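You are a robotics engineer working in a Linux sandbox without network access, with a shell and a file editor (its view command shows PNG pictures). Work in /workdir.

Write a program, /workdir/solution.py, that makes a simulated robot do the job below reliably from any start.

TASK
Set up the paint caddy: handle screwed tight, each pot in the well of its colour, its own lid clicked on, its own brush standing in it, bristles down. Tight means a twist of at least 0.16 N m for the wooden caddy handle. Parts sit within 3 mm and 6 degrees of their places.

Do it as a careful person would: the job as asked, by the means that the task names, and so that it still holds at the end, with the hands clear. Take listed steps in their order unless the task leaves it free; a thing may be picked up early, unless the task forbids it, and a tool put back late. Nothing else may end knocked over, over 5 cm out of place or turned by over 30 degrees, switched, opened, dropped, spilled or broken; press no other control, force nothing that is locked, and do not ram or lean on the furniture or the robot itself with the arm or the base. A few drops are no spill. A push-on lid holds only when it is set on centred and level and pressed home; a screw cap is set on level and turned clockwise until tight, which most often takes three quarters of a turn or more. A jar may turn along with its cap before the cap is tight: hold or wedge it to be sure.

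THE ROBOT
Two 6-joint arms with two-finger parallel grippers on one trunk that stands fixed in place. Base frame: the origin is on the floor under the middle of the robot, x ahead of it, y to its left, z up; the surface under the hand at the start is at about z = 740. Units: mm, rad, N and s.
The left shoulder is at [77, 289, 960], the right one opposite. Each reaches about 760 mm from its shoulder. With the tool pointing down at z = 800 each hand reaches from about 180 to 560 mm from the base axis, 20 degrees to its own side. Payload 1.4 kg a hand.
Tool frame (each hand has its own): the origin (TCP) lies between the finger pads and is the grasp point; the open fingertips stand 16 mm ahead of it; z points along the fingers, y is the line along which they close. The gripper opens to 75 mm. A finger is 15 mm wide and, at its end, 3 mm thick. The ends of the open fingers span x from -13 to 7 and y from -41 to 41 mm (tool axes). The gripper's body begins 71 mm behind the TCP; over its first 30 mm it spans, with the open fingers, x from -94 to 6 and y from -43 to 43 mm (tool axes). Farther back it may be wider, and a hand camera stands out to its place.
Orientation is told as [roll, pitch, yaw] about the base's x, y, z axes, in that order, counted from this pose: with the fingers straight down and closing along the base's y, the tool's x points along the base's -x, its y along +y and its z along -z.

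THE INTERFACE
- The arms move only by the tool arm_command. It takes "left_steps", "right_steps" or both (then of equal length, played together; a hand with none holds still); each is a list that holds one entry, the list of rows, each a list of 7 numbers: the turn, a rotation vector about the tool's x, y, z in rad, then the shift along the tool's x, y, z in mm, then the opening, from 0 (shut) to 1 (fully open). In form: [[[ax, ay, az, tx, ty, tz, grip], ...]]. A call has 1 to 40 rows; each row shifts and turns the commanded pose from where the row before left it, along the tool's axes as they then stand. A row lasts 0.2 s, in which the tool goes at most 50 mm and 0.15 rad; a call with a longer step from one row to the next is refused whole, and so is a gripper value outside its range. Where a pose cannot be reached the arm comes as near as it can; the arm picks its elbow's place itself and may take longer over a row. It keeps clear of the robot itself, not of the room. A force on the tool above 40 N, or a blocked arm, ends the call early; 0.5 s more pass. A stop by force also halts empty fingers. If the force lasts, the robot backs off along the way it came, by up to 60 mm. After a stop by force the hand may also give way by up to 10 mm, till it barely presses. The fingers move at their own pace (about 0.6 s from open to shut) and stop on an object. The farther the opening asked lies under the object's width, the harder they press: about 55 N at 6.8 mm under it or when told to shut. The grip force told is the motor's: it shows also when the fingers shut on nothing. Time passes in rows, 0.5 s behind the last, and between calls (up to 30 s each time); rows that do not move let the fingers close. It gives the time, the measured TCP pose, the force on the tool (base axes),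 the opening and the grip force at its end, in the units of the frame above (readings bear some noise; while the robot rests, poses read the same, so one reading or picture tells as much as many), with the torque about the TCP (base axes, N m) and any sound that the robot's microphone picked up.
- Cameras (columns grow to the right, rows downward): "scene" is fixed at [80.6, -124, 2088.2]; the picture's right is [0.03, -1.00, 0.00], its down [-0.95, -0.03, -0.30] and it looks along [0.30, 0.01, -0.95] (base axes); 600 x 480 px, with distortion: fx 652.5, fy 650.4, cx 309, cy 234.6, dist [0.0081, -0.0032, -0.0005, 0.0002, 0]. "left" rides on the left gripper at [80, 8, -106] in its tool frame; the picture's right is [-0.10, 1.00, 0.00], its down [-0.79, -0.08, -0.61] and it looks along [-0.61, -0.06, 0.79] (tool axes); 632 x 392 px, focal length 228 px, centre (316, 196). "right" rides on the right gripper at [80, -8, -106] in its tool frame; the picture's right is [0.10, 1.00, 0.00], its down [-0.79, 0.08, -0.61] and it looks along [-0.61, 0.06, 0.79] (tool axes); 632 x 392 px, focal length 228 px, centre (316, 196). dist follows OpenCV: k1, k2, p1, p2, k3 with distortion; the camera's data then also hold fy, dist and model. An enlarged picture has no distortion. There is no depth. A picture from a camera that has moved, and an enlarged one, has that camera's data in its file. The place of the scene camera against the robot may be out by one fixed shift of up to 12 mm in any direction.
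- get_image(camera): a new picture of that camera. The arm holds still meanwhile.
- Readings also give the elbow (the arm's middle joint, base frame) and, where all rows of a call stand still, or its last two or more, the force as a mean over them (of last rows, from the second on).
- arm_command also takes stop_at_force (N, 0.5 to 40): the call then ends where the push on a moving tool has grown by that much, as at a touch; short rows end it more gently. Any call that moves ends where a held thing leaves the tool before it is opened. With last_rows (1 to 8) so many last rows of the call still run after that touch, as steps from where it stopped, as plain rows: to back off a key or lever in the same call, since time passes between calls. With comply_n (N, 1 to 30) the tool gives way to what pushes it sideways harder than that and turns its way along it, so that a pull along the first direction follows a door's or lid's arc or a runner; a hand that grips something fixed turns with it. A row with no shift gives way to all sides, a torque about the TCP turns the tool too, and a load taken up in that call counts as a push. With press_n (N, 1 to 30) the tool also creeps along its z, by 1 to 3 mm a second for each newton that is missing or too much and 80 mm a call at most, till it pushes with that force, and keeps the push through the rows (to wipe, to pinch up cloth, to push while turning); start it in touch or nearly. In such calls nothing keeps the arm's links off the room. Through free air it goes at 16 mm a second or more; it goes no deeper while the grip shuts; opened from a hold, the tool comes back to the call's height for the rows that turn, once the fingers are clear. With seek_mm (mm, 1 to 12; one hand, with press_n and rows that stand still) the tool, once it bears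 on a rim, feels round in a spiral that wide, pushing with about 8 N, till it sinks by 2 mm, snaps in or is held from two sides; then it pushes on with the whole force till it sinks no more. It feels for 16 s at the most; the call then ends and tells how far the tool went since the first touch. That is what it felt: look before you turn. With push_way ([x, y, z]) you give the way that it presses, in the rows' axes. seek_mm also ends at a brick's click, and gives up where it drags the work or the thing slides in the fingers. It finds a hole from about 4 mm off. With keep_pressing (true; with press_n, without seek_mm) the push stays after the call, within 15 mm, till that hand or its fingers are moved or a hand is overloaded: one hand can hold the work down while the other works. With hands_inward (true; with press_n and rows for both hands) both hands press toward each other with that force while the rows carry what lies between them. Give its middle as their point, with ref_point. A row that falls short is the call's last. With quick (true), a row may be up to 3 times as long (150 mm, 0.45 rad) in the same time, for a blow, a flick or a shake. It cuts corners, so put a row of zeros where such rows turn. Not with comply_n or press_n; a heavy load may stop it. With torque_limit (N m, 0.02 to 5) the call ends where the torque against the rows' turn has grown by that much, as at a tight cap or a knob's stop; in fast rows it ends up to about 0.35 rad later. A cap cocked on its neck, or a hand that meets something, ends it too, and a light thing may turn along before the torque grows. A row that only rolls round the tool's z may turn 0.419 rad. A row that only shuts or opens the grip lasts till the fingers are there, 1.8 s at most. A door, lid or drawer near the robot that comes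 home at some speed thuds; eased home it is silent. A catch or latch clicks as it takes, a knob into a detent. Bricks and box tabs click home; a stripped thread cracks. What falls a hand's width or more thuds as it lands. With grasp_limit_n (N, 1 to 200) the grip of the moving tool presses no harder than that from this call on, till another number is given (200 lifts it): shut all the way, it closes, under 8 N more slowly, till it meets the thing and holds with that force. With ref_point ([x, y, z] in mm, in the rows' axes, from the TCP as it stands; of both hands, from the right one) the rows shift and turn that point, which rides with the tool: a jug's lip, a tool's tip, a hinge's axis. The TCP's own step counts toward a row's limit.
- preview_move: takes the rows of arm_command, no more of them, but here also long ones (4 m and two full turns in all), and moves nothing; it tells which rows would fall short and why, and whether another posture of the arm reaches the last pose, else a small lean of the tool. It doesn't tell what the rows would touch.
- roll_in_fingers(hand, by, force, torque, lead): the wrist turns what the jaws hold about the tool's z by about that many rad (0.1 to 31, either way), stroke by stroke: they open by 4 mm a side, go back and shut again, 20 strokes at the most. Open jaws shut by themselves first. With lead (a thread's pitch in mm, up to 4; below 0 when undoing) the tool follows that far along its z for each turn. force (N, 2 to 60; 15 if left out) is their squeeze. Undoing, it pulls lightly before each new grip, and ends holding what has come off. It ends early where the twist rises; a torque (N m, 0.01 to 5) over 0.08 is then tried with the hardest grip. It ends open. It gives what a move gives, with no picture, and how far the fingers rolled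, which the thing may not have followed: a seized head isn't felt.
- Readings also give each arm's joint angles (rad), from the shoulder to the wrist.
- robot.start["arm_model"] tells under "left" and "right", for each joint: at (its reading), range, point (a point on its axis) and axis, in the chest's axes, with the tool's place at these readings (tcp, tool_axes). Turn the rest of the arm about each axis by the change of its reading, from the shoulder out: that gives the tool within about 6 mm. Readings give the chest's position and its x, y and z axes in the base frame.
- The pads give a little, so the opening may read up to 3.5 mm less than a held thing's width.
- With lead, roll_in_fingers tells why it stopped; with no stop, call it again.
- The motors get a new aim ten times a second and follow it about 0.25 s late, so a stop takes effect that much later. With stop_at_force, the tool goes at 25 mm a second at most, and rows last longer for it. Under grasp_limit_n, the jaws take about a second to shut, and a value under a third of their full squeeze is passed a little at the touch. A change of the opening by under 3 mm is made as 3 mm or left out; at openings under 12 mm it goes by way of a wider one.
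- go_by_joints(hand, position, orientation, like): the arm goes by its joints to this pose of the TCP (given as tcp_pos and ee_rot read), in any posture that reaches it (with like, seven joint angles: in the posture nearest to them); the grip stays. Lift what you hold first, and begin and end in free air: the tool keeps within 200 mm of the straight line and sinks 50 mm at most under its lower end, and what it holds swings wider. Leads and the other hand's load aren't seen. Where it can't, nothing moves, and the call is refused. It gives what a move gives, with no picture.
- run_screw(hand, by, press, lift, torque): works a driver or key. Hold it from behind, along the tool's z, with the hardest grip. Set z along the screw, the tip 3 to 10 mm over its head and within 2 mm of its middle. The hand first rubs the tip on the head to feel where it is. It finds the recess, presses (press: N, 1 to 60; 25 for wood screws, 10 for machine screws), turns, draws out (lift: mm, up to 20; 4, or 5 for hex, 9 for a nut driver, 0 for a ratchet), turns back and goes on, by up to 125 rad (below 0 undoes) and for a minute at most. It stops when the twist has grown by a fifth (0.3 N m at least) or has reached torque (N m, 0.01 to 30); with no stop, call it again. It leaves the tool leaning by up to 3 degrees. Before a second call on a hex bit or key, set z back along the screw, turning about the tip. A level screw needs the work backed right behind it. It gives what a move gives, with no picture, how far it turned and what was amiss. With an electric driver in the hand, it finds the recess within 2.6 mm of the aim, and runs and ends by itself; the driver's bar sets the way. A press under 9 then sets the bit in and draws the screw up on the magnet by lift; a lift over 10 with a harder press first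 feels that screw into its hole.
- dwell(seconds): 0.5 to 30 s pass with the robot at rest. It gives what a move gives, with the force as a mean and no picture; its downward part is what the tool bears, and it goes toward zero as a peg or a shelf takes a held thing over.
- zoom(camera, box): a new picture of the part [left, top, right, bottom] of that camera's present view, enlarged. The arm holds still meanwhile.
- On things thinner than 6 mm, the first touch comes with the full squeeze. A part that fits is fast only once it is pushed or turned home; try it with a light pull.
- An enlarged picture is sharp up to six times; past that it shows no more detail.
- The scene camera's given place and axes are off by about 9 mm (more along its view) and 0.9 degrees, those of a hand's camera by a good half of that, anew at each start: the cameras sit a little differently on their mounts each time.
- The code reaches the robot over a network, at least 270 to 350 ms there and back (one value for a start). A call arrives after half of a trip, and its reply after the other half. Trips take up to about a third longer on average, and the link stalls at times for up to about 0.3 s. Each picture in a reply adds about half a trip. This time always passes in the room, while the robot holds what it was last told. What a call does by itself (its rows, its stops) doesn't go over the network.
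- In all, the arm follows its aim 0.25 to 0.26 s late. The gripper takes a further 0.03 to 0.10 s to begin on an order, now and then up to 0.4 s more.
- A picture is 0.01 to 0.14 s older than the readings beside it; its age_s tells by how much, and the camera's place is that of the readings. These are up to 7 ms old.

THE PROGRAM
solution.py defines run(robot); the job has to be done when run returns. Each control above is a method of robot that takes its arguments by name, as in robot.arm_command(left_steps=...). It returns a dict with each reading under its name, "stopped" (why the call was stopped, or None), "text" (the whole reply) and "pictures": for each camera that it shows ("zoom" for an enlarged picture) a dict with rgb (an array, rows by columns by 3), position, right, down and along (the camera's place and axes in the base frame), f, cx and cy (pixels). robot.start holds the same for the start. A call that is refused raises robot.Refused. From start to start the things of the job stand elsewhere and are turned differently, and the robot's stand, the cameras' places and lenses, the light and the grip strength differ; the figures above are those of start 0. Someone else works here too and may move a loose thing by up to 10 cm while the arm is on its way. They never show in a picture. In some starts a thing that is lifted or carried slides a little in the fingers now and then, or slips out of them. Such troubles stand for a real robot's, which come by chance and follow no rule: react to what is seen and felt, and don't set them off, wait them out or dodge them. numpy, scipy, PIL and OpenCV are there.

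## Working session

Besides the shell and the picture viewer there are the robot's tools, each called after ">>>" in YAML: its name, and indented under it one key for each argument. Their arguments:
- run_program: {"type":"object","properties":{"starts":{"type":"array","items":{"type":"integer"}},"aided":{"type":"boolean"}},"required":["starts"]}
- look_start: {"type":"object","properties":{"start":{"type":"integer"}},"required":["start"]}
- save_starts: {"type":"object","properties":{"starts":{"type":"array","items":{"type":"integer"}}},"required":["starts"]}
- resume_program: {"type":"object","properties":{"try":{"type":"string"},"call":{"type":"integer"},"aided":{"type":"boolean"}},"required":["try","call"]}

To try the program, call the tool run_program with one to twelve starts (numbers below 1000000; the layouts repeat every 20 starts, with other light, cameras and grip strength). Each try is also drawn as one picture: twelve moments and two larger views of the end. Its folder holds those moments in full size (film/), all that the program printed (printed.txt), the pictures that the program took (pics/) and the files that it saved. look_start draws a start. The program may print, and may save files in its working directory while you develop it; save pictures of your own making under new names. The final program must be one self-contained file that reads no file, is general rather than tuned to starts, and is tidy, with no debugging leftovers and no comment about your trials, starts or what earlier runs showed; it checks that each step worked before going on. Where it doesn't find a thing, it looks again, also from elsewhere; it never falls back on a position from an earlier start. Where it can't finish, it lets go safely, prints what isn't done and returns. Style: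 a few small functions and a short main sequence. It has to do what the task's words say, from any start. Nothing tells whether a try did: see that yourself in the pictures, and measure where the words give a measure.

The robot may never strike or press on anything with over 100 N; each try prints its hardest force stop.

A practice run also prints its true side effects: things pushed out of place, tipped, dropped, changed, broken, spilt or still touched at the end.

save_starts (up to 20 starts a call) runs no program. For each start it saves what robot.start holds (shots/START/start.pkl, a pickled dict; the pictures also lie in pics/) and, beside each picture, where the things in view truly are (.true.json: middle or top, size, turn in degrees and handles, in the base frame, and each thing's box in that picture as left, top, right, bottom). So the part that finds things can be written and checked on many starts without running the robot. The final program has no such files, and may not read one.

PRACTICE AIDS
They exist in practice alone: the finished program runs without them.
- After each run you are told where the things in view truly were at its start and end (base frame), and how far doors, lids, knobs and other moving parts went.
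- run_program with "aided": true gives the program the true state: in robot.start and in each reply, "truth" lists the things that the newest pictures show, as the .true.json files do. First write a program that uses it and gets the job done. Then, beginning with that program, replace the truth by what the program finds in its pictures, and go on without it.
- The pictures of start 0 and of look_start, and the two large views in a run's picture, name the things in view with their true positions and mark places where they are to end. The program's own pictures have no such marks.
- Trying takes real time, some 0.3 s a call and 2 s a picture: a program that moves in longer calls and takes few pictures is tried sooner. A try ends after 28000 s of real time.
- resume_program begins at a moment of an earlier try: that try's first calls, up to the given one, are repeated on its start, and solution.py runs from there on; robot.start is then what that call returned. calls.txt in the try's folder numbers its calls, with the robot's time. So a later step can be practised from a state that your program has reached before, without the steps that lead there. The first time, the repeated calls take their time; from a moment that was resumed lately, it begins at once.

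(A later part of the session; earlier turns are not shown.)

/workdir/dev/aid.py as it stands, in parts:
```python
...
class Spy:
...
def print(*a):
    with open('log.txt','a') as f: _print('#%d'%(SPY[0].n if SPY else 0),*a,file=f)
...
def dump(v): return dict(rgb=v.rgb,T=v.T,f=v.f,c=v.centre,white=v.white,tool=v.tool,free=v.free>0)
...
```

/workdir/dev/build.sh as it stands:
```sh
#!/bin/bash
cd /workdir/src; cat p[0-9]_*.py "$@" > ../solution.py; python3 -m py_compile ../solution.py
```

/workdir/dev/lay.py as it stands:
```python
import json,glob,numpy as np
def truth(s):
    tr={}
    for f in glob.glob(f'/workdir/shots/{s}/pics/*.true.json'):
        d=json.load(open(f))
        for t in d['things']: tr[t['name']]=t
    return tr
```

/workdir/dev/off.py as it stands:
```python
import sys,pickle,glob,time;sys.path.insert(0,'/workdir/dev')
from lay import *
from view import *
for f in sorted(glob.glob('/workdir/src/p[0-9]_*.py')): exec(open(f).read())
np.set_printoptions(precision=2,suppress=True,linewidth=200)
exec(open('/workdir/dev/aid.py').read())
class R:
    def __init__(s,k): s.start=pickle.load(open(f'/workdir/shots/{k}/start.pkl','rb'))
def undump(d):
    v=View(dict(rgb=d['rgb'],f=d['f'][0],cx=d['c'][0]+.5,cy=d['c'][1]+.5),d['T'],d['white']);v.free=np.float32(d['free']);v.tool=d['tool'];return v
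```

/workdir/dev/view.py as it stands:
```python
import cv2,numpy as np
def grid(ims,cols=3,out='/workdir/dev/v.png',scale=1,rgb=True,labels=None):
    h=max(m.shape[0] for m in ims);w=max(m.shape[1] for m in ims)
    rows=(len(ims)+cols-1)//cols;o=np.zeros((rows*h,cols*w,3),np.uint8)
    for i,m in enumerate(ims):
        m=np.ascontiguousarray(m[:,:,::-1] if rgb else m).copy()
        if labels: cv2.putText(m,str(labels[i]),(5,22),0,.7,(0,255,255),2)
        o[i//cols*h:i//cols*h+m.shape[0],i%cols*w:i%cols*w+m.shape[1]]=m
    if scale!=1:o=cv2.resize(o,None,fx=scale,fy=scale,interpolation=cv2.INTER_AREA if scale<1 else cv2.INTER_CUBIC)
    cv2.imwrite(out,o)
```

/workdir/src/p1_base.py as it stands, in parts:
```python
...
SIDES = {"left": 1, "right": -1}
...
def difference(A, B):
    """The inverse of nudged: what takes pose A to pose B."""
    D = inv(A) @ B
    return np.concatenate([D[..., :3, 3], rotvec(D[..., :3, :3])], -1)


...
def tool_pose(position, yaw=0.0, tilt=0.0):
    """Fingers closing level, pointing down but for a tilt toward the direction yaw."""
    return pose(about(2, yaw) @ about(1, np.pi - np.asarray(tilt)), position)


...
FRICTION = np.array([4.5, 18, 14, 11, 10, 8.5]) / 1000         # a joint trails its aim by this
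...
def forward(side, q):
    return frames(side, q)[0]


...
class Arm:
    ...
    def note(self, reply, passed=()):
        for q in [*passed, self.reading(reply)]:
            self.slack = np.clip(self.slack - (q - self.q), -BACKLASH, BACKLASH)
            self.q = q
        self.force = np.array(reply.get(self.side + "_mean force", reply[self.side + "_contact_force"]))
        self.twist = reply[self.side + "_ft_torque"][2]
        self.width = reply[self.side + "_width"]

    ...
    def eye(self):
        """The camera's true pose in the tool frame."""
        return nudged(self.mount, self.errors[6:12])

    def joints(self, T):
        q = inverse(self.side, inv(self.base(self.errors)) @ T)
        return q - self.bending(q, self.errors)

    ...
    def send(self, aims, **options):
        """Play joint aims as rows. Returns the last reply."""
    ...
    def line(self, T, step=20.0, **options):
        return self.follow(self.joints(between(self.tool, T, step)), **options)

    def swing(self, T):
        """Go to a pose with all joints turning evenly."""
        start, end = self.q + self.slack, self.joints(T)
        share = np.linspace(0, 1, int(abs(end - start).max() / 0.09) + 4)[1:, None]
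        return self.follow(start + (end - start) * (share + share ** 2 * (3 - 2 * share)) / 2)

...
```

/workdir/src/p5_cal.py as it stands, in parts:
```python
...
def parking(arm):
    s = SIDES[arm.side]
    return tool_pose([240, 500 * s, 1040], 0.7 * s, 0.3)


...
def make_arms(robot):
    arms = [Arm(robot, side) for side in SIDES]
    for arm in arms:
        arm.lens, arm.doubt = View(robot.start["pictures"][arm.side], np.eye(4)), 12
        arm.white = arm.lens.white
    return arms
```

```bash
cd /workdir; cat dev/fr.py dev/fr2.py dev/e5.py dev/e6.py| cut -c1-220; ls runs/00[6-9]*/ | grep -v -E "^d0|jpg" | tr '\n' ' '
```

```text
import pickle,numpy as np,cv2
from scipy.optimize import nnls
np.set_printoptions(precision=2,suppress=True,linewidth=200)
log=pickle.load(open('runs/008_start3/log.pkl','rb'))
im=np.full((4*230,6*260,3),255,np.uint8)
for i,L in enumerate(log):
    X=np.array([l[1] for l in L])*1000;Q=np.array([l[2] for l in L])*1000;Q2=np.array([l[3] for l in L])*1000
    for j in range(6):
        x=X[:,j];q=Q[:,j]
        dq=np.diff(q);lead=(x-q)[1:]
        for a,b,l in zip(dq,lead,L[1:]):
            cv2.circle(im,(int(j*260+130+np.clip(a*4,-125,125)),int(i*230+115-b*4)),2,(255,0,0) if l[0]==1 else (0,0,255),-1)
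        cv2.line(im,(j*260,i*230+115),(j*260+255,i*230+115),(0,0,0));cv2.line(im,(j*260+130,i*230),(j*260+130,i*230+225),(0,0,0))
        # fit
        best=None
        for r in np.arange(0.5,25,.25):
            p=0;P=[]
            for v in x: p=np.clip(p,v-r,v+r);P.append(p)
            A=np.c_[np.array(P)-x,np.ones(len(x))][5:];c=np.linalg.lstsq(A,(q-x)[5:],rcond=None)[0];e=np.std(A@c-(q-x)[5:])
            if best is None or e<best[0]:best=(e,r,c)
        print(i,j,'rms %.2f r %.1f'%best[:2],best[2],'noise',np.std(Q[:,j]-Q2[:,j]).round(2))
cv2.imwrite('dev/v.png',im)
import pickle,numpy as np,sys
np.set_printoptions(precision=1,suppress=True,linewidth=200)
log=pickle.load(open(sys.argv[1]+'/log.pkl','rb'))
for m in range(6):
    L=[l for l in log if l[2]==m]
    r=lambda k,s=1:np.sqrt(np.mean([(l[k]*s)**2 for l in L],0))
    print(m,'up',r(3),'down',r(4),'max',np.abs([l[4] for l in L]).max(0),'q',r(6,1000),'q*way',np.mean([l[6]*l[7]*1000 for l in L],0))
for l in log[:14]+log[60:74]: print(l[:3],l[4],l[6]*1000,l[9]*1000,l[8]*1000)

import pickle
def run(robot):
    np.set_printoptions(precision=1,suppress=True,linewidth=200)
    arms=make_arms(robot);log=[]
    rng=np.random.default_rng(1)
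    for a in arms.values():
      s=SIDES[a.side]
      for k in range(10):
        while 1:
            T=tool_pose([rng.uniform(350,600),s*rng.uniform(0,400),925],rng.uniform(-.6,.6),rng.uniform(0,.8))
            if a.room(T)>.05 and a.room(shifted(T,UP*60))>.05: break
        a.swing(shifted(T,UP*60))
        for mode,(h,step) in enumerate([(25,8),(25,4),(25,2),(12,4),(12,2),(12,1)]):
            a.line(shifted(T,UP*h));e0=a.tool[:3,3]-T[:3,3]-UP*h;dq0=a.q+a.slack-a.joints(shifted(T,UP*h))
            a.follow(a.joints(between(shifted(T,UP*h),T,step)))
            log.append((a.side,k,mode,e0,a.tool[:3,3]-T[:3,3],dq0,a.q+a.slack-a.joints(T),a.way.copy(),a.bias.copy(),a.joints(T)-a.joints(shifted(T,UP*h))))
      park(a)
    pickle.dump(log,open('log.pkl','wb'))

def run(robot):
    robot,arms,world=begin(robot);h=world.handle
    try:
        arm,A,B=plan(world,arms.values(),h,h.pose,world.caddy.place(h))
        take(world,arm,h,A)
        travel(world,arm,shifted(B,UP*35))
        inhand(arm);see_caddy(arm,world)
        B=carrying(arm.tool,arm.held,world.caddy.place(h))
        arm.line(shifted(B,UP*30),4);inhand(arm,apply(world.caddy.place(h),[[0,0,-10]]))
        for z in (18,14,10,6,2,-2):
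            arm.line(shifted(B,UP*z),2);print(z,arm.tool[:3,3]-B[:3,3],arm.force,arm.reply['stopped'])
        inhand(arm,apply(world.caddy.place(h),[[0,0,-10]]))
        leave(arm);sight(arm,h);see_caddy(arm,world)
    finally:
        pickle.dump(VIEWS,open('views.pkl','wb'))
runs/006_start3/: calls.txt film film.png log.pkl pics printed.txt solution.py  runs/007_start3/: calls.txt film film.png log.pkl pics printed.txt solution.py  runs/008_start3/: calls.txt film film.png log.pkl pics printed.txt solution.py  runs/009_start3/: calls.txt film film.png log.pkl pics printed.txt solution.py 
```

```bash
cd /workdir; cat > dev/e11.py <<'E'

def run(robot):
    robot=Spy(robot);arms=make_arms(robot);log=[]
    for a in arms: a.swing(parking(a))
    for a in arms:
        s=SIDES[a.side]
        for pi,(x,y,z,yaw,t) in enumerate([(300,250,930,0,.1),(470,170,930,0,.25),(520,400,930,.2,.3),(590,150,940,0,.8)]):
            T=tool_pose([x,y*s,z],yaw*s,t);q0=a.joints(T);a.swing(T)
            def go(tag,aims):
                a.note(a.send(list(aims)+[aims[-1]]*2));log.append((a.side,pi,tag,q0,np.array(aims[-1]),a.q.copy()))
            for sg in (1,-1):
                d=sg*np.array([1,1,-1,1,1,1.])
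                for n in (1,3,10,30):
                    go('away',[q0-d*.06]);go('in%d'%n,np.linspace(q0-d*.06,q0,n+1)[1:])
                for k in range(1,13): go('stair',[q0+d*.001*k])
                for k in range(1,21): go('back',[q0+d*(.012-.0025*k)])
                for n in (4,8):
                    go('away',[q0-d*.06]);go('in3',np.linspace(q0-d*.06,q0,4)[1:])
                    go('dith%d'%n,[q0+d*FRICTION*1.4*(1-k/n)*(-1)**(k+1) for k in range(n+1) for _ in range(2)])
        a.swing(parking(a))
    pickle.dump(log,open('log.pkl','wb'))
E
dev/build.sh ../dev/aid.py ../dev/e11.py
```

```text
(no output)
```

>>> run_program:
  starts: [22]
  aided: true

```text
start 22: the program ran to its end; ended at 1354 s after 748 calls; force stops 0; side effects: none; picture: runs/018_start22/film.png
truly, at the start (base frame, mm): paint caddy middle [472.0, 36.0, 764.0], turned -92.0 degrees; red paint pot middle [529.0, 262.0, 771.0], turned -19.0 degrees; red chubby brush middle [433.0, -250.0, 822.0], turned -78.0 degrees; yellow paint pot middle [520.0, 428.0, 771.0], turned 75.0 degrees; yellow chubby brush middle [442.0, -295.0, 822.0], turned -78.0 degrees; green paint pot middle [652.0, 279.0, 771.0], turned -166.0 degrees; green chubby brush middle [452.0, -340.0, 822.0], turned -78.0 degrees; blue paint pot middle [612.0, 116.0, 771.0], turned 43.0 degrees; blue chubby brush middle [423.0, -205.0, 822.0], turned -78.0 degrees; wooden caddy handle middle [273.0, 174.0, 757.0], turned -115.0 degrees; red funnel lid middle [331.0, -96.0, 751.0], turned -93.0 degrees; yellow funnel lid middle [435.0, 363.0, 751.0], turned 174.0 degrees; green funnel lid middle [365.0, 170.0, 751.0], turned 73.0 degrees; blue funnel lid middle [598.0, -60.0, 751.0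], turned 64.0 degrees; brush block middle [438.0, -273.0, 764.0], turned -78.0 degrees
truly, at the end (base frame, mm): paint caddy middle [472.0, 36.0, 764.0], turned -92.0 degrees; red paint pot middle [529.0, 262.0, 771.0], turned -19.0 degrees; red chubby brush middle [433.0, -250.0, 822.0], turned -78.0 degrees; yellow paint pot middle [520.0, 428.0, 771.0], turned 75.0 degrees; yellow chubby brush middle [442.0, -295.0, 822.0], turned -78.0 degrees; green paint pot middle [652.0, 279.0, 771.0], turned -166.0 degrees; green chubby brush middle [452.0, -340.0, 822.0], turned -78.0 degrees; blue paint pot middle [612.0, 116.0, 771.0], turned 43.0 degrees; blue chubby brush middle [423.0, -205.0, 822.0], turned -78.0 degrees; wooden caddy handle middle [273.0, 174.0, 757.0], turned -115.0 degrees; red funnel lid middle [331.0, -96.0, 751.0], turned -93.0 degrees; yellow funnel lid middle [435.0, 363.0, 751.0], turned 174.0 degrees; green funnel lid middle [365.0, 170.0, 751.0], turned 73.0 degrees; blue funnel lid middle [598.0, -60.0, 751.0], turned 64.0 degrees; brush block middle [438.0, -273.0, 764.0], turned -78.0 degrees
```

```bash
cd /workdir; cat > dev/fr3.py <<'E'
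import pickle,numpy as np,cv2,sys
np.set_printoptions(precision=1,suppress=True,linewidth=200)
log=pickle.load(open(sys.argv[1]+'/log.pkl','rb'))
im=np.full((8*190,6*300,3),255,np.uint8)
for r,(side,pi) in enumerate([(s,p) for s in ('left','right') for p in range(4)]):
    L=[l for l in log if l[:2]==(side,pi)]
    for j in range(6):
        cv2.line(im,(j*300,r*190+95),(j*300+290,r*190+95),(0,0,0));cv2.line(im,(j*300+150,r*190),(j*300+150,r*190+180),(0,0,0))
        prev=None
        for l in L:
            if l[2] in('stair','back','in30'):
                p=(int(j*300+150+(l[4]-l[3])[j]*3500),int(r*190+95-(l[5]-l[3])[j]*3000))
                cv2.circle(im,p,2,(255,0,0) if l[2]=='stair' else (0,0,255),-1)
                if prev and l[2]!='in30':cv2.line(im,prev,p,(150,150,150))
                prev=p
    if side=='left' :
      for tag in ('in1','in3','in10','in30','dith4','dith8'):
        X=[(l[4]-l[5])*1000 for l in L if l[2]==tag];a,b=X[0],X[len(X)//2];d=np.array([1,1,-1,1,1,1])
        print(side,pi,tag,'F',(a-b)/2*d,'bias',(a+b)/2)
cv2.imwrite('dev/v.png',im)
E
python3 dev/fr3.py runs/018_start22
```

```text
left 0 in1 F [ 6.6 12.  16.5 14.   9.9  8.7] bias [ 4.4  0.6 -5.9  2.6 -0.   4.5]
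left 0 in3 F [ 5.8 17.  16.8 12.5 10.6  8. ] bias [-2.3 -0.6 -5.6  1.9 -3.  -2.2]
left 0 in10 F [ 5.4 15.1 15.  11.3  9.4  8.6] bias [ 1.2 -1.2 -5.2  0.8  1.  -0.7]
left 0 in30 F [ 8.1 15.7 20.8 18.3 14.  11.2] bias [ 4.8 -0.7 -6.4  2.1 -1.1  3.8]
left 0 dith4 F [-0.1 -4.9  1.4  4.7  2.2 -1.2] bias [ 5.9  1.4 -7.3  0.7  0.1  6.9]
left 0 dith8 F [ 1.  -0.8  3.   4.2  2.   0. ] bias [ 7.3  2.5 -8.6  1.3  2.   6.4]
left 1 in1 F [ 7.8 17.5  1.6  7.3 14.5 13.1] bias [  4.2  10.4 -24.6  10.3   2.2   4.7]
left 1 in3 F [ 8.  21.5 11.4 10.5 10.9 12.7] bias [  3.3   4.5 -18.5   6.3   1.7   2.2]
left 1 in10 F [ 7.5 17.9  7.8  8.   6.1  9.1] bias [  5.3   6.  -20.2   8.2   3.    3.3]
left 1 in30 F [10.1 25.3 19.4 14.7 12.6  9.4] bias [  2.9   4.9 -22.3   8.5  -0.9   1.2]
left 1 dith4 F [3.9 6.5 2.7 6.5 3.  2.2] bias [  3.    4.8 -19.6   9.    1.7   1.1]
left 1 dith8 F [ 1.8  5.1 -1.   0.7  1.4 -0.1] bias [  4.    6.5 -23.4  10.2   2.2   2. ]
left 2 in1 F [ 2.8 26.2 18.4 15.9 14.7 11.5] bias [  6.2   9.2 -33.6  19.1   3.    6.3]
left 2 in3 F [ 5.4 24.5 14.5 13.4  9.7 10.2] bias [  6.2   9.1 -33.5  18.7   4.5   3.4]
left 2 in10 F [ 9.8 25.6 15.6 16.8 12.7 13.5] bias [  4.8   5.5 -27.2  12.5  -0.2   1.1]
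left 2 in30 F [ 8.6 27.3 19.8 17.4 12.1  8.5] bias [  5.3   8.3 -33.3  15.7   0.8   1.6]
left 2 dith4 F [ 2.9 10.1  5.7  6.6  3.3  3.6] bias [  5.2   4.8 -30.8  16.9   0.8   2. ]
left 2 dith8 F [ 3.1 10.3  9.1  9.2  1.1  2.9] bias [  6.7   8.6 -35.5  19.3   1.6   4.5]
left 3 in1 F [ 0.8 22.2 15.8 22.7 11.6 10.5] bias [  5.7   5.  -23.2   8.3   3.   -0.1]
left 3 in3 F [ 4.8 21.  13.1 16.2 12.3 10.3] bias [  5.3   6.7 -26.5  10.    7.9  -0.7]
left 3 in10 F [ 5.  26.  21.3 24.1  7.6  7.2] bias [  6.    8.  -29.4  12.3   4.   -1. ]
left 3 in30 F [ 9.4 20.1  8.2 12.3 10.7 11. ] bias [  5.4   9.6 -34.9  18.1   3.5   4.4]
left 3 dith4 F [ 4.8 11.6  5.8  6.1  3.6  3. ] bias [  8.9  12.  -39.4  18.7   9.6   1. ]
left 3 dith8 F [3.8 5.8 2.8 7.1 0.3 4.3] bias [  6.6   7.1 -34.5  18.6   4.9   1.8]
```

View /workdir/dev/v.png

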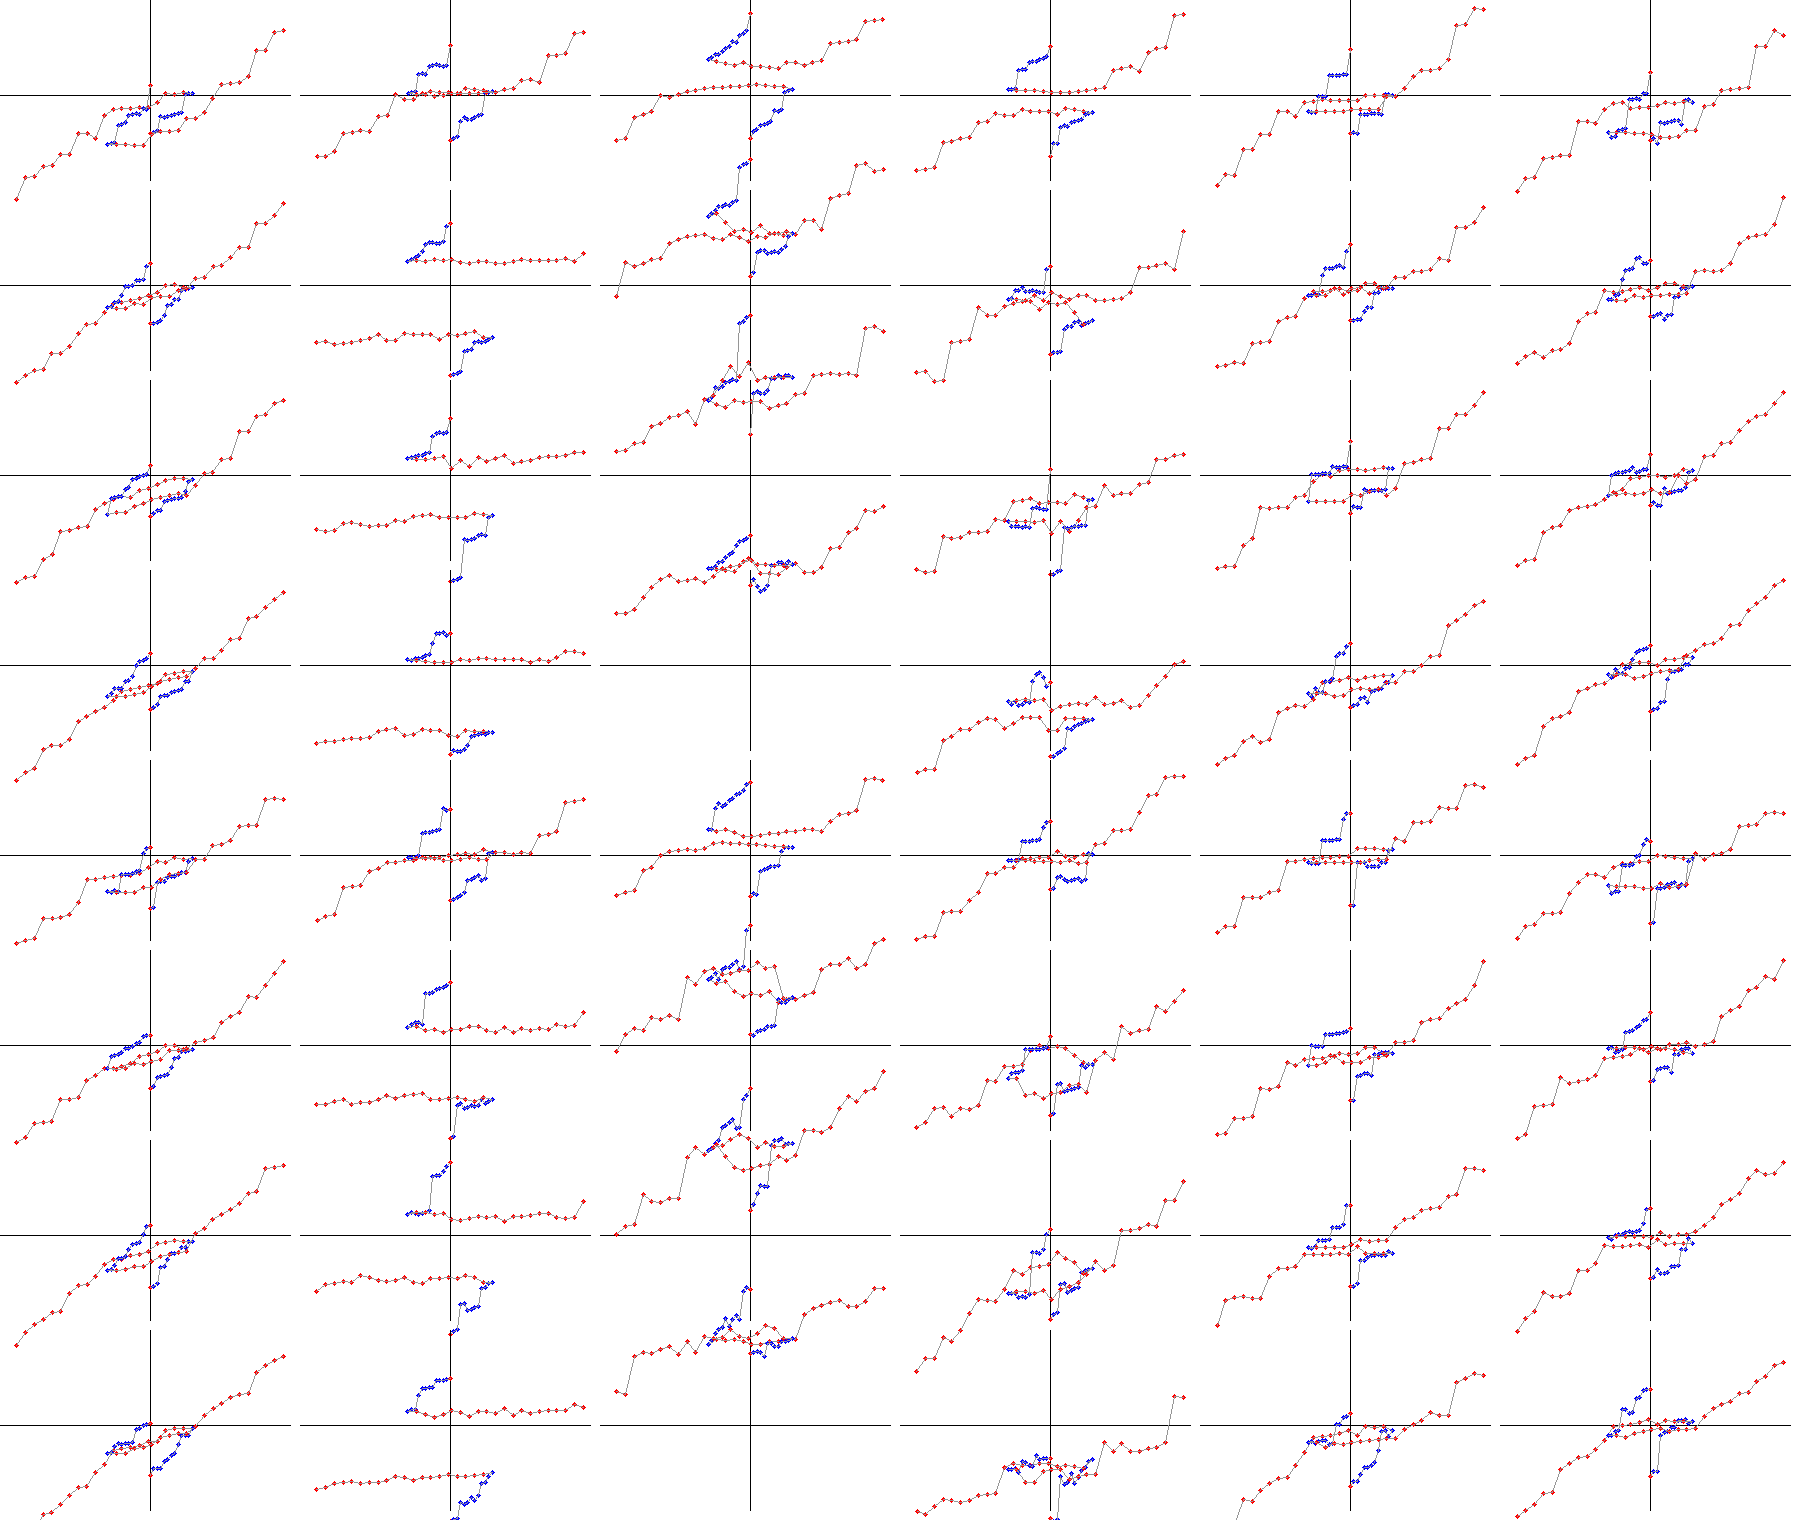

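```bash
cd /workdir; cat > dev/t.py <<'E'
exec(open('/workdir/dev/off.py').read())
np.set_printoptions(precision=1)
log=pickle.load(open('runs/018_start22/log.pkl','rb'))
L=[l for l in log if l[:2]==('left',0)]
for a,b in list(zip(L,L[1:]))[6:40]:
    x=difference(forward('left',b[4]),forward('left',b[5]))
    print(b[2],(b[5]-a[5])*1000,' lag',(b[4]-b[5])*1000,x[:3],x[3:]*1000)
E
python3 dev/t.py
```

```text
in30 [ 39.7  28.4 -16.3  21.6  34.5  32.9]  lag [ 12.8  15.  -27.2  20.4  12.9  15. ] [2.6 2.1 2.9] [12.7 -5.9  2.2]
stair [ 0.5  0.4 -5.7  4.3  0.2  0.4]  lag [ 13.4  15.6 -22.5  17.   13.6  15.6] [1.9 2.  1.7] [13.7 -7.7  2.2]
stair [ 0.4  0.9 -0.8 -0.  -0.2 -1.6]  lag [ 14.   15.7 -22.7  18.1  14.8  18.2] [1.7 2.  1.7] [15.  -8.5  4.2]
stair [ 4.7  4.7 -0.9  5.3  6.3  6.9]  lag [ 10.2  12.  -22.8  13.8   9.5  12.3] [3.  2.  2.4] [ 8.8 -1.3  2.1]
stair [-0.3  1.3 -2.1  0.8 -0.  -0.3]  lag [ 11.5  11.7 -21.6  14.   10.6  13.6] [2.6 2.1 2.3] [ 9.9 -2.1  2.1]
stair [ 0.4 -0.6  0.1 -0.5  0.2  0.4]  lag [ 12.1  13.2 -22.7  15.5  11.4  14.2] [2.5 2.1 2.2] [11.  -3.9  2.1]
stair [ 0.3  0.2 -1.4  1.2  0.   0.3]  lag [ 12.8  14.  -22.3  15.3  12.3  14.9] [2.3 2.1 2. ] [12.  -4.7  2.1]
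stair [ 0.3  0.4 -0.8  0.4  0.   0.3]  lag [ 13.5  14.6 -22.5  15.9  13.3  15.6] [2.2 2.2 1.9] [13.1 -5.4  2. ]
stair [ 0.2  0.7 -1.1  0.4  0.   0.2]  lag [ 14.2  14.9 -22.4  16.5  14.3  16.4] [2.  2.2 1.8] [14.2 -6.2  2. ]
stair [ 0.5  0.4 -0.8  0.4 -0.2 -1.5]  lag [ 14.8  15.5 -22.6  17.1  15.4  18.9] [1.9 2.2 1.8] [15.5 -7.   4. ]
stair [ 5.9  7.  -0.3  1.6  6.5  8. ]  lag [  9.9   9.6 -23.3  16.6  10.   11.9] [2.6 1.7 3.2] [ 9.3 -0.8  2. ]
stair [ 0.3  0.4 -0.8  0.4  0.   0.3]  lag [ 10.6  10.2 -23.6  17.2  10.9  12.6] [2.5 1.7 3.1] [10.4 -1.6  2. ]
stair [ 0.   0.3 -0.7  0.4 -0.1 -1. ]  lag [ 11.6  10.9 -23.9  17.8  12.   14.6] [2.4 1.9 3.1] [11.6 -2.4  2.9]
back [ 0.3  0.4 -0.8  0.4  0.   0.3]  lag [  8.8   8.  -20.6  14.9   9.5  11.8] [2.3 1.5 2.9] [ 8.9 -0.4  3. ]
back [-0.4  0.2 -0.6  0.4 -0.  -0.4]  lag [  6.7   5.3 -17.5  12.    7.    9.7] [2.2 1.3 2.8] [6.2 1.5 3. ]
back [ 0.3  0.4 -0.8  0.4  0.   0.3]  lag [  3.9   2.4 -14.2   9.1   4.5   6.9] [2.1 0.9 2.6] [3.5 3.5 3.1]
back [-3.2 -1.5  1.  -1.8 -1.7 -1.2]  lag [  4.6   1.5 -12.7   8.3   3.7   5.6] [1.8 1.  2.5] [2.7 3.5 1.1]
back [-1.7  0.3 -1.1  0.8 -0.1 -0.7]  lag [ 3.8 -1.3 -9.1  5.   1.3  3.8] [1.6 1.1 2.3] [-0.1  5.5  0.2]
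back [0. 0. 0. 0. 0. 0.]  lag [ 1.3 -3.8 -6.6  2.5 -1.2  1.3] [1.6 0.8 2.3] [-2.7  7.5  0.2]
back [-0.1  0.4 -0.4 -0.  -0.  -0.1]  lag [-1.1 -6.7 -3.7  0.1 -3.7 -1.1] [1.5 0.5 2.2] [-5.3  9.5  0.2]
back [-0.1 -0.6 -0.3  0.8  0.2  1.9]  lag [-3.5 -8.7 -1.  -3.3 -6.4 -5.5] [1.5 0.2 2. ] [-8.2 11.6 -1.8]
back [-0.4 -2.   1.8 -2.  -0.7 -0.4]  lag [-5.6 -9.1 -0.3 -3.8 -8.2 -7.6] [ 1.5 -0.1  1.9] [-9.8 11.6 -1.8]
back [-1.9  0.  -0.  -0.  -0.2 -1.9]  lag [ -6.3 -11.7   2.2  -6.3 -10.5  -8.2] [1.4 0.1 1.9] [-12.4  13.7  -1.8]
back [-7.9  1.5 -0.9  0.6 -4.8 -4.8]  lag [ -0.9 -15.6   5.6  -9.4  -8.2  -5.9] [1.1 1.1 2. ] [-11.3  17.7  -4.8]
back [ 1.8 -6.9  0.8 -2.8  1.7  0.6]  lag [ -5.2 -11.3   7.3  -9.1 -12.4  -9. ] [0.4 0.5 0.7] [-13.8  10.8  -3.8]
back [ 0.1 -0.3  0.7 -0.4  0.   0.1]  lag [ -7.8 -13.5   9.1 -11.2 -14.9 -11.6] [0.5 0.2 0.8] [-16.4  12.9  -3.8]
back [ -7.1  -5.    5.6  -4.8  -7.7 -11.1]  lag [ -3.1 -11.    6.   -8.9  -9.7  -3. ] [0.7 0.8 0.9] [-11.5  12.1   0.2]
back [ 0.   0.1  0.3 -0.4  0.   0. ]  lag [ -5.6 -13.5   8.2 -11.  -12.2  -5.5] [0.7 0.5 1. ] [-14.   14.3   0.1]
back [-3.7 -0.5  0.6 -0.9 -5.  -0.7]  lag [ -4.4 -15.5  10.1 -12.6  -9.7  -7.2] [0.6 0.3 0.9] [-11.9  16.3  -2.9]
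back [-0.3 -0.4  0.8 -0.4 -0.  -0.3]  lag [ -6.6 -17.7  11.8 -14.7 -12.2  -9.4] [0.7 0.1 1. ] [-14.4  18.5  -3. ]
back [-3.3 -5.8  5.8 -8.3 -8.5 -6.4]  lag [ -5.8 -14.3   8.5  -8.9  -6.1  -5.5] [ 0.3 -0.6  1.1] [-7.6 13.8  0.1]
back [-0.2 -1.8  0.4 -0.6  0.3 -0.3]  lag [ -8.1 -15.1  10.6 -10.8  -8.9  -7.7] [ 0.2 -0.8  0.8] [-10.1  14.    0. ]
back [-7.4 -0.2  0.2 -0.5 -3.5 -4.4]  lag [ -3.1 -17.4  12.9 -12.8  -7.9  -5.8] [-0.1  0.3  0.8] [-10.  16.  -3.]
away [-16.3 -26.7  23.1 -21.1 -15.3 -19.5]  lag [ -8.8 -12.7  11.8 -13.7 -14.6  -8.3] [ 0.3 -0.   0. ] [-15.   13.1  -0.1]
```

```bash
cd /workdir; cat > dev/e11.py <<'E'

def run(robot):
    robot=Spy(robot);arms=make_arms(robot);log=[]
    for a in arms: a.swing(parking(a))
    a=arms[0]
    T=tool_pose([450,200,930],0,.25);q0=a.joints(T);a.swing(T)
    def go(tag,aims):
        r=a.send(list(aims)+[aims[-1]]*2);a.note(r);log.append((tag,np.array(aims[-1])-q0,a.q-q0,np.delete(r['left_joint angles'],2)-q0,a.force))
    E=np.eye(6)
    for j,wig in [(0,0),(1,0),(2,0),(4,0),(5,0),(0,1),(1,1),(2,1),(4,1)]:
        go('away',[q0-E[j]*.06]);go('in',np.linspace(q0-E[j]*.06,q0,11)[1:])
        for k in range(1,19):
            q=q0+E[j]*.001*k
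            go('j%d w%d'%(j,wig),[q+E[5]*.03,q+E[5]*.03,q] if wig else [q])
    pickle.dump(log,open('log.pkl','wb'))
E
dev/build.sh ../dev/aid.py ../dev/e11.py
```

```text
(no output)
```

>>> run_program:
  starts: [22]
  aided: true

```text
start 22: the program ran to its end; ended at 322 s after 183 calls; force stops 0; side effects: none; picture: runs/019_start22/film.png
truly, at the start (base frame, mm): paint caddy middle [472.0, 36.0, 764.0], turned -92.0 degrees; red paint pot middle [529.0, 262.0, 771.0], turned -19.0 degrees; red chubby brush middle [433.0, -250.0, 822.0], turned -78.0 degrees; yellow paint pot middle [520.0, 428.0, 771.0], turned 75.0 degrees; yellow chubby brush middle [442.0, -295.0, 822.0], turned -78.0 degrees; green paint pot middle [652.0, 279.0, 771.0], turned -166.0 degrees; green chubby brush middle [452.0, -340.0, 822.0], turned -78.0 degrees; blue paint pot middle [612.0, 116.0, 771.0], turned 43.0 degrees; blue chubby brush middle [423.0, -205.0, 822.0], turned -78.0 degrees; wooden caddy handle middle [273.0, 174.0, 757.0], turned -115.0 degrees; red funnel lid middle [331.0, -96.0, 751.0], turned -93.0 degrees; yellow funnel lid middle [435.0, 363.0, 751.0], turned 174.0 degrees; green funnel lid middle [365.0, 170.0, 751.0], turned 73.0 degrees; blue funnel lid middle [598.0, -60.0, 751.0], turned 64.0 degrees; brush block middle [438.0, -273.0, 764.0], turned -78.0 degrees
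truly, at the end (base frame, mm): paint caddy middle [472.0, 36.0, 764.0], turned -92.0 degrees; red paint pot middle [529.0, 262.0, 771.0], turned -19.0 degrees; red chubby brush middle [433.0, -250.0, 822.0], turned -78.0 degrees; yellow paint pot middle [520.0, 428.0, 771.0], turned 75.0 degrees; yellow chubby brush middle [442.0, -295.0, 822.0], turned -78.0 degrees; green paint pot middle [652.0, 279.0, 771.0], turned -166.0 degrees; green chubby brush middle [452.0, -340.0, 822.0], turned -78.0 degrees; blue paint pot middle [612.0, 116.0, 771.0], turned 43.0 degrees; blue chubby brush middle [423.0, -205.0, 822.0], turned -78.0 degrees; wooden caddy handle middle [273.0, 174.0, 757.0], turned -115.0 degrees; red funnel lid middle [331.0, -96.0, 751.0], turned -93.0 degrees; yellow funnel lid middle [435.0, 363.0, 751.0], turned 174.0 degrees; green funnel lid middle [365.0, 170.0, 751.0], turned 73.0 degrees; blue funnel lid middle [598.0, -60.0, 751.0], turned 64.0 degrees; leaflet middle [788.0, 15.0, 873.0], turned -96.0 degrees; brush block middle [438.0, -273.0, 764.0], turned -78.0 degrees
```

```bash
cd /workdir; cat > dev/t.py <<'E'
import pickle,numpy as np
np.set_printoptions(precision=0,suppress=True,linewidth=200)
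log=pickle.load(open('runs/019_start22/log.pkl','rb'))
for i in range(0,len(log),20):
    L=log[i+1:i+20];j=int(L[1][0][1])
    print(L[1][0],'pose ',np.round([l[2][j]*1000 for l in L],1).tolist())
    print('      joint',np.array([l[3][j]*1000 for l in L]), 'others',np.ptp([l[3]*1000 for l in L],axis=0))
E
python3 dev/t.py
```

```text
j0 w0 pose  [-11.8, -11.4, -4.2, -3.9, -3.2, -2.9, -2.5, -1.3, 0.3, 0.8, 0.8, 0.5, 0.8, 3.3, 3.8, 4.1, 7.8, 8.3, 10.1]
      joint [-11. -11.  -4.  -4.  -4.  -2.  -2.  -0.  -0.   1.   1.   1.   1.   5.   5.   5.   8.   8.  10.] others [21.  0.  2.  0.  2.  2.]
j1 w0 pose  [-19.1, -19.2, -17.3, -17.3, -17.3, -15.7, -15.5, -15.5, -15.5, -15.7, -13.9, -10.3, -6.5, -6.4, -6.3, -6.3, 1.6, 1.6, 1.2]
      joint [-19. -19. -19. -17. -17. -17. -14. -14. -14. -14. -14. -10.  -7.  -7.  -7.  -7.   2.   2.   2.] others [ 2. 21.  2.  2.  0.  0.]
j2 w0 pose  [-10.3, -10.9, -9.2, -1.0, -0.4, -2.3, -1.0, -0.1, 5.6, 3.7, 6.6, 8.6, 8.7, 7.2, 7.8, 11.1, 12.2, 13.2, 15.7]
      joint [-11. -11.  -9.  -2.  -2.  -2.  -1.   1.   3.   5.   6.   8.   8.   8.   8.  12.  12.  13.  15.] others [ 2.  2. 26.  2.  0.  2.]
j4 w0 pose  [-14.0, -14.0, -13.8, -13.9, -6.6, -6.6, -6.2, -6.2, -6.3, -6.3, -6.4, -0.6, -0.6, -0.7, -0.8, -0.8, -0.5, -0.5, 6.7]
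      joint [-14. -14. -14. -14.  -7.  -7.  -7.  -7.  -7.  -7.  -7.  -0.  -0.  -0.  -0.  -0.  -0.  -0.   7.] others [ 2.  0.  3.  0. 21.  2.]
j5 w0 pose  [-13.0, -13.0, -12.8, -12.8, -2.6, -2.9, -2.9, -3.0, -3.0, -3.1, -3.1, -3.2, -3.2, -3.2, 3.0, 5.9, 7.8, 7.8, 7.8]
      joint [-13. -13. -13. -13.  -4.  -4.  -4.  -4.  -4.  -4.  -4.  -4.  -4.  -4.   3.   5.   5.   7.   7.] others [ 2.  2.  4.  0.  1. 20.]
j0 w1 pose  [-12.9, -12.3, -12.2, -11.5, -9.1, -7.3, -7.3, -4.0, -4.4, -3.6, -3.2, -2.1, -2.0, 1.4, 1.1, 1.5, 3.9, 4.9, 5.7]
      joint [-13. -13. -13. -11.  -9.  -7.  -7.  -4.  -4.  -4.  -4.  -2.  -2.   1.   1.   1.   3.   5.   7.] others [20.  1.  2.  2.  2. 11.]
j1 w1 pose  [-27.2, -25.2, -24.8, -22.6, -15.6, -14.7, -15.9, -13.9, -13.7, -12.2, -12.4, -12.1, -9.1, -9.8, -4.3, -4.7, -2.8, -3.2, -2.1]
      joint [-28. -26. -26. -22. -15. -15. -15. -14. -14. -14. -12. -12. -10.  -8.  -7.  -5.  -3.  -3.  -1.] others [ 0. 27.  1.  0.  0. 11.]
j2 w1 pose  [7.8, 9.2, 9.6, 10.0, 16.5, 18.0, 19.0, 19.1, 19.5, 20.8, 19.6, 23.4, 24.6, 25.2, 26.4, 27.4, 24.9, 26.1, 27.2]
      joint [ 8.  8. 10. 10. 19. 19. 19. 19. 19. 20. 20. 24. 24. 24. 26. 26. 26. 26. 26.] others [ 2.  2. 18.  2.  2. 12.]
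j4 w1 pose  [-19.1, -11.9, -10.2, -9.2, -9.0, -9.1, -6.7, -6.3, -5.3, -5.3, -2.8, -2.8, -1.2, -0.7, 1.3, 5.5, 4.1, 6.3, 7.3]
      joint [-18. -11. -11.  -9.  -9.  -9.  -5.  -5.  -4.  -4.  -2.  -2.  -0.  -0.   2.   5.   5.   7.   7.] others [ 3.  0.  4.  2. 25. 11.]
```

```bash
cd /workdir; cat > dev/e11.py <<'E'

def run(robot):
    robot=Spy(robot);arms=make_arms(robot);log=[]
    for a in arms: a.swing(parking(a))
    a=arms[0]
    T=tool_pose([450,200,930],0,.25);q0=a.joints(T);a.swing(T)
    def go(aims): a.note(a.send(list(aims)+[aims[-1]]*2))
    d=np.array([1,1,-1,1,1,1.]);E=np.eye(6)
    def probe(tag):
        L=[]
        for sg in (1,-1,1,-1):
            go(np.r_[np.linspace(q0,q0-sg*d*.06,7)[1:],np.linspace(q0-sg*d*.06,q0,7)[1:]]);L.append((q0-a.q)*1000)
        L=np.array(L);b=L.mean(0);x=difference(forward('left',q0),forward('left',q0-b/1000))
        print(tag,'bias',b,'F',(L[0]+L[2]-L[1]-L[3])/4*d,'rep',L[0]-L[2],L[1]-L[3],'tcp',forward('left',q0-b/1000)[:3,3]-forward('left',q0)[:3,3],x[3:]*1000)
    probe('start');probe('again')
    for k in range(10): go([q0-E[1]*.06]);go(np.linspace(q0-E[1]*.06,q0,11)[1:])
    probe('bigsmall')
    for k in range(5): robot.dwell(seconds=30)
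    probe('wait')
    for k in range(1,19): go([q0+E[2]*.001*k])
    go([q0])
    probe('stair')
    for k in range(1,19): go([q0+E[5]*.03,q0+E[5]*.03,q0])
    probe('wiggle')
    for k in range(4): a.swing(parking(a));a.swing(T)
    probe('swings')
    for k in range(4): a.swing(parking(a));a.swing(tool_pose([400,0,1000],-1,.6));a.swing(T)
    probe('loops')
    print(robot.preview_move(left_steps=[[[0,0,0,0,0,5,1]]])['text'])
    print(robot.preview_move(left_steps=[[[0,0,0,-600,0,0,1]]])['text'])
E
dev/build.sh ../dev/aid.py ../dev/e11.py
```

```text
(no output)
```

>>> run_program:
  starts: [22]
  aided: true

```text
start 22: the program ran to its end; ended at 480 s after 119 calls; force stops 0; side effects: none; picture: runs/020_start22/film.png
truly, at the start (base frame, mm): paint caddy middle [472.0, 36.0, 764.0], turned -92.0 degrees; red paint pot middle [529.0, 262.0, 771.0], turned -19.0 degrees; red chubby brush middle [433.0, -250.0, 822.0], turned -78.0 degrees; yellow paint pot middle [520.0, 428.0, 771.0], turned 75.0 degrees; yellow chubby brush middle [442.0, -295.0, 822.0], turned -78.0 degrees; green paint pot middle [652.0, 279.0, 771.0], turned -166.0 degrees; green chubby brush middle [452.0, -340.0, 822.0], turned -78.0 degrees; blue paint pot middle [612.0, 116.0, 771.0], turned 43.0 degrees; blue chubby brush middle [423.0, -205.0, 822.0], turned -78.0 degrees; wooden caddy handle middle [273.0, 174.0, 757.0], turned -115.0 degrees; red funnel lid middle [331.0, -96.0, 751.0], turned -93.0 degrees; yellow funnel lid middle [435.0, 363.0, 751.0], turned 174.0 degrees; green funnel lid middle [365.0, 170.0, 751.0], turned 73.0 degrees; blue funnel lid middle [598.0, -60.0, 751.0], turned 64.0 degrees; brush block middle [438.0,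 -273.0, 764.0], turned -78.0 degrees
truly, at the end (base frame, mm): paint caddy middle [472.0, 36.0, 764.0], turned -92.0 degrees; red paint pot middle [529.0, 262.0, 771.0], turned -19.0 degrees; red chubby brush middle [433.0, -250.0, 822.0], turned -78.0 degrees; yellow paint pot middle [520.0, 428.0, 771.0], turned 75.0 degrees; yellow chubby brush middle [442.0, -295.0, 822.0], turned -78.0 degrees; green paint pot middle [652.0, 279.0, 771.0], turned -166.0 degrees; green chubby brush middle [452.0, -340.0, 822.0], turned -78.0 degrees; blue paint pot middle [612.0, 116.0, 771.0], turned 43.0 degrees; blue chubby brush middle [423.0, -205.0, 822.0], turned -78.0 degrees; wooden caddy handle middle [273.0, 174.0, 757.0], turned -115.0 degrees; red funnel lid middle [331.0, -96.0, 751.0], turned -93.0 degrees; yellow funnel lid middle [435.0, 363.0, 751.0], turned 174.0 degrees; green funnel lid middle [365.0, 170.0, 751.0], turned 73.0 degrees; blue funnel lid middle [598.0, -60.0, 751.0], turned 64.0 degrees; leaflet middle [788.0, 15.0, 873.0], turned -96.0 degrees; brush block middle [438.0, -273.0, 764.0], turned -78.0 degrees
```

```bash
cd /workdir; cat runs/020*/log.txt | cut -c1-330
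```

```text
#7 start bias [-0.8 -3.4 -2.1 -0.4  0.4 -1.3] F [ 7.2 23.8 20.4 17.8 10.4 10.7] rep [ 1.   6.2 -9.1  5.3  1.5  0.2] [ 0.5 -0.8  6.  -4.6  2.3 -2.4] tcp [-0.8 -0.3 -1.9] [-0.8  5.9 -0.2]
#11 again bias [-1.8 -4.3 -0.6 -2.7 -1.3 -1.2] F [ 9.2 27.  24.6 20.6 12.5 11.5] rep [-1.  -3.5  0.7  1.3  2.4 -0.1] [ 1.3  5.5 -1.7  1.4  0.5 -0.3] tcp [-1.  -0.3 -1.9] [-2.7  7.1  1. ]
#35 bigsmall bias [-14.3  13.5 -38.   25.8  -0.8 -14.6] F [ 7.9 22.  17.3 14.4  9.2 11.6] rep [-2.1 -0.8 -1.9 -2.4  0.2 -0.5] [-3.3 -5.   8.  -8.4 -4.3 -2.6] tcp [-4.8 -5.2 -4.6] [ 3.3 -1.4 -0.9]
#44 wait bias [-15.4   9.5 -31.2  20.9  -1.8 -16.5] F [ 8.5 23.4 19.8 17.2 10.1 11. ] rep [ 4.2  1.3  1.4 -0.2  2.   2.3] [-4.4 -1.6  4.5 -6.1 -3.9 -2.5] tcp [-4.4 -5.7 -4.4] [ 2.1  0.4 -1.6]
#67 stair bias [-14.4   5.3 -26.8  17.4  -0.2 -15.8] F [ 9.  21.6 17.  14.8 11.1 11.5] rep [ 2.9 -2.1  1.9 -1.5  1.8  4.6] [ 1.7 -1.5 -0.4  0.   0.5 -0.4] tcp [-4.1 -5.6 -4.9] [ 2.6  3.9 -1.6]
#89 wiggle bias [-15.5   6.  -30.   20.1  -2.  -17.6] F [ 9.2 23.1 19.8 17.3 11.5 11.5] rep [-2.6 -5.   3.2 -4.  -2.4 -2.9] [ 1.2 -1.7  5.  -6.1  1.3  2. ] tcp [-4.4 -5.7 -5.4] [ 1.1  3.4 -2.4]
#101 swings bias [-15.3  11.  -35.7  24.1  -0.2 -18.2] F [ 8.2 21.6 17.1 15.  10.4 10.9] rep [  0.7   6.9 -10.3   8.9   1.2   2.1] [ 1.5 -1.7 -0.1 -2.7 -1.  -0.8] tcp [-4.8 -5.9 -5. ] [ 3.6  0.6 -3.3]
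#117 loops bias [-17.    4.  -23.4  15.6  -1.5 -19.3] F [ 7.6 20.4 16.5 12.8 10.4 10.9] rep [ 0.5  4.  -2.3  1.   2.  -1.2] [  1.8   7.5 -11.7   8.9   1.7   4. ] tcp [-3.9 -6.6 -4.5] [ 2.   3.3 -2.6]
#118    ! every row is in reach
#118 every row is in reach
#119    ! left hand would fall short: row 1 (row 1: joint 4 at its end (1 is at the shoulder); short by 497.0 mm and 0.0 rad; no clear posture reaches the last pose from here)
#119 left hand would fall short: row 1 (row 1: joint 4 at its end (1 is at the shoulder); short by 497.0 mm and 0.0 rad; no clear posture reaches the last pose from here)
```

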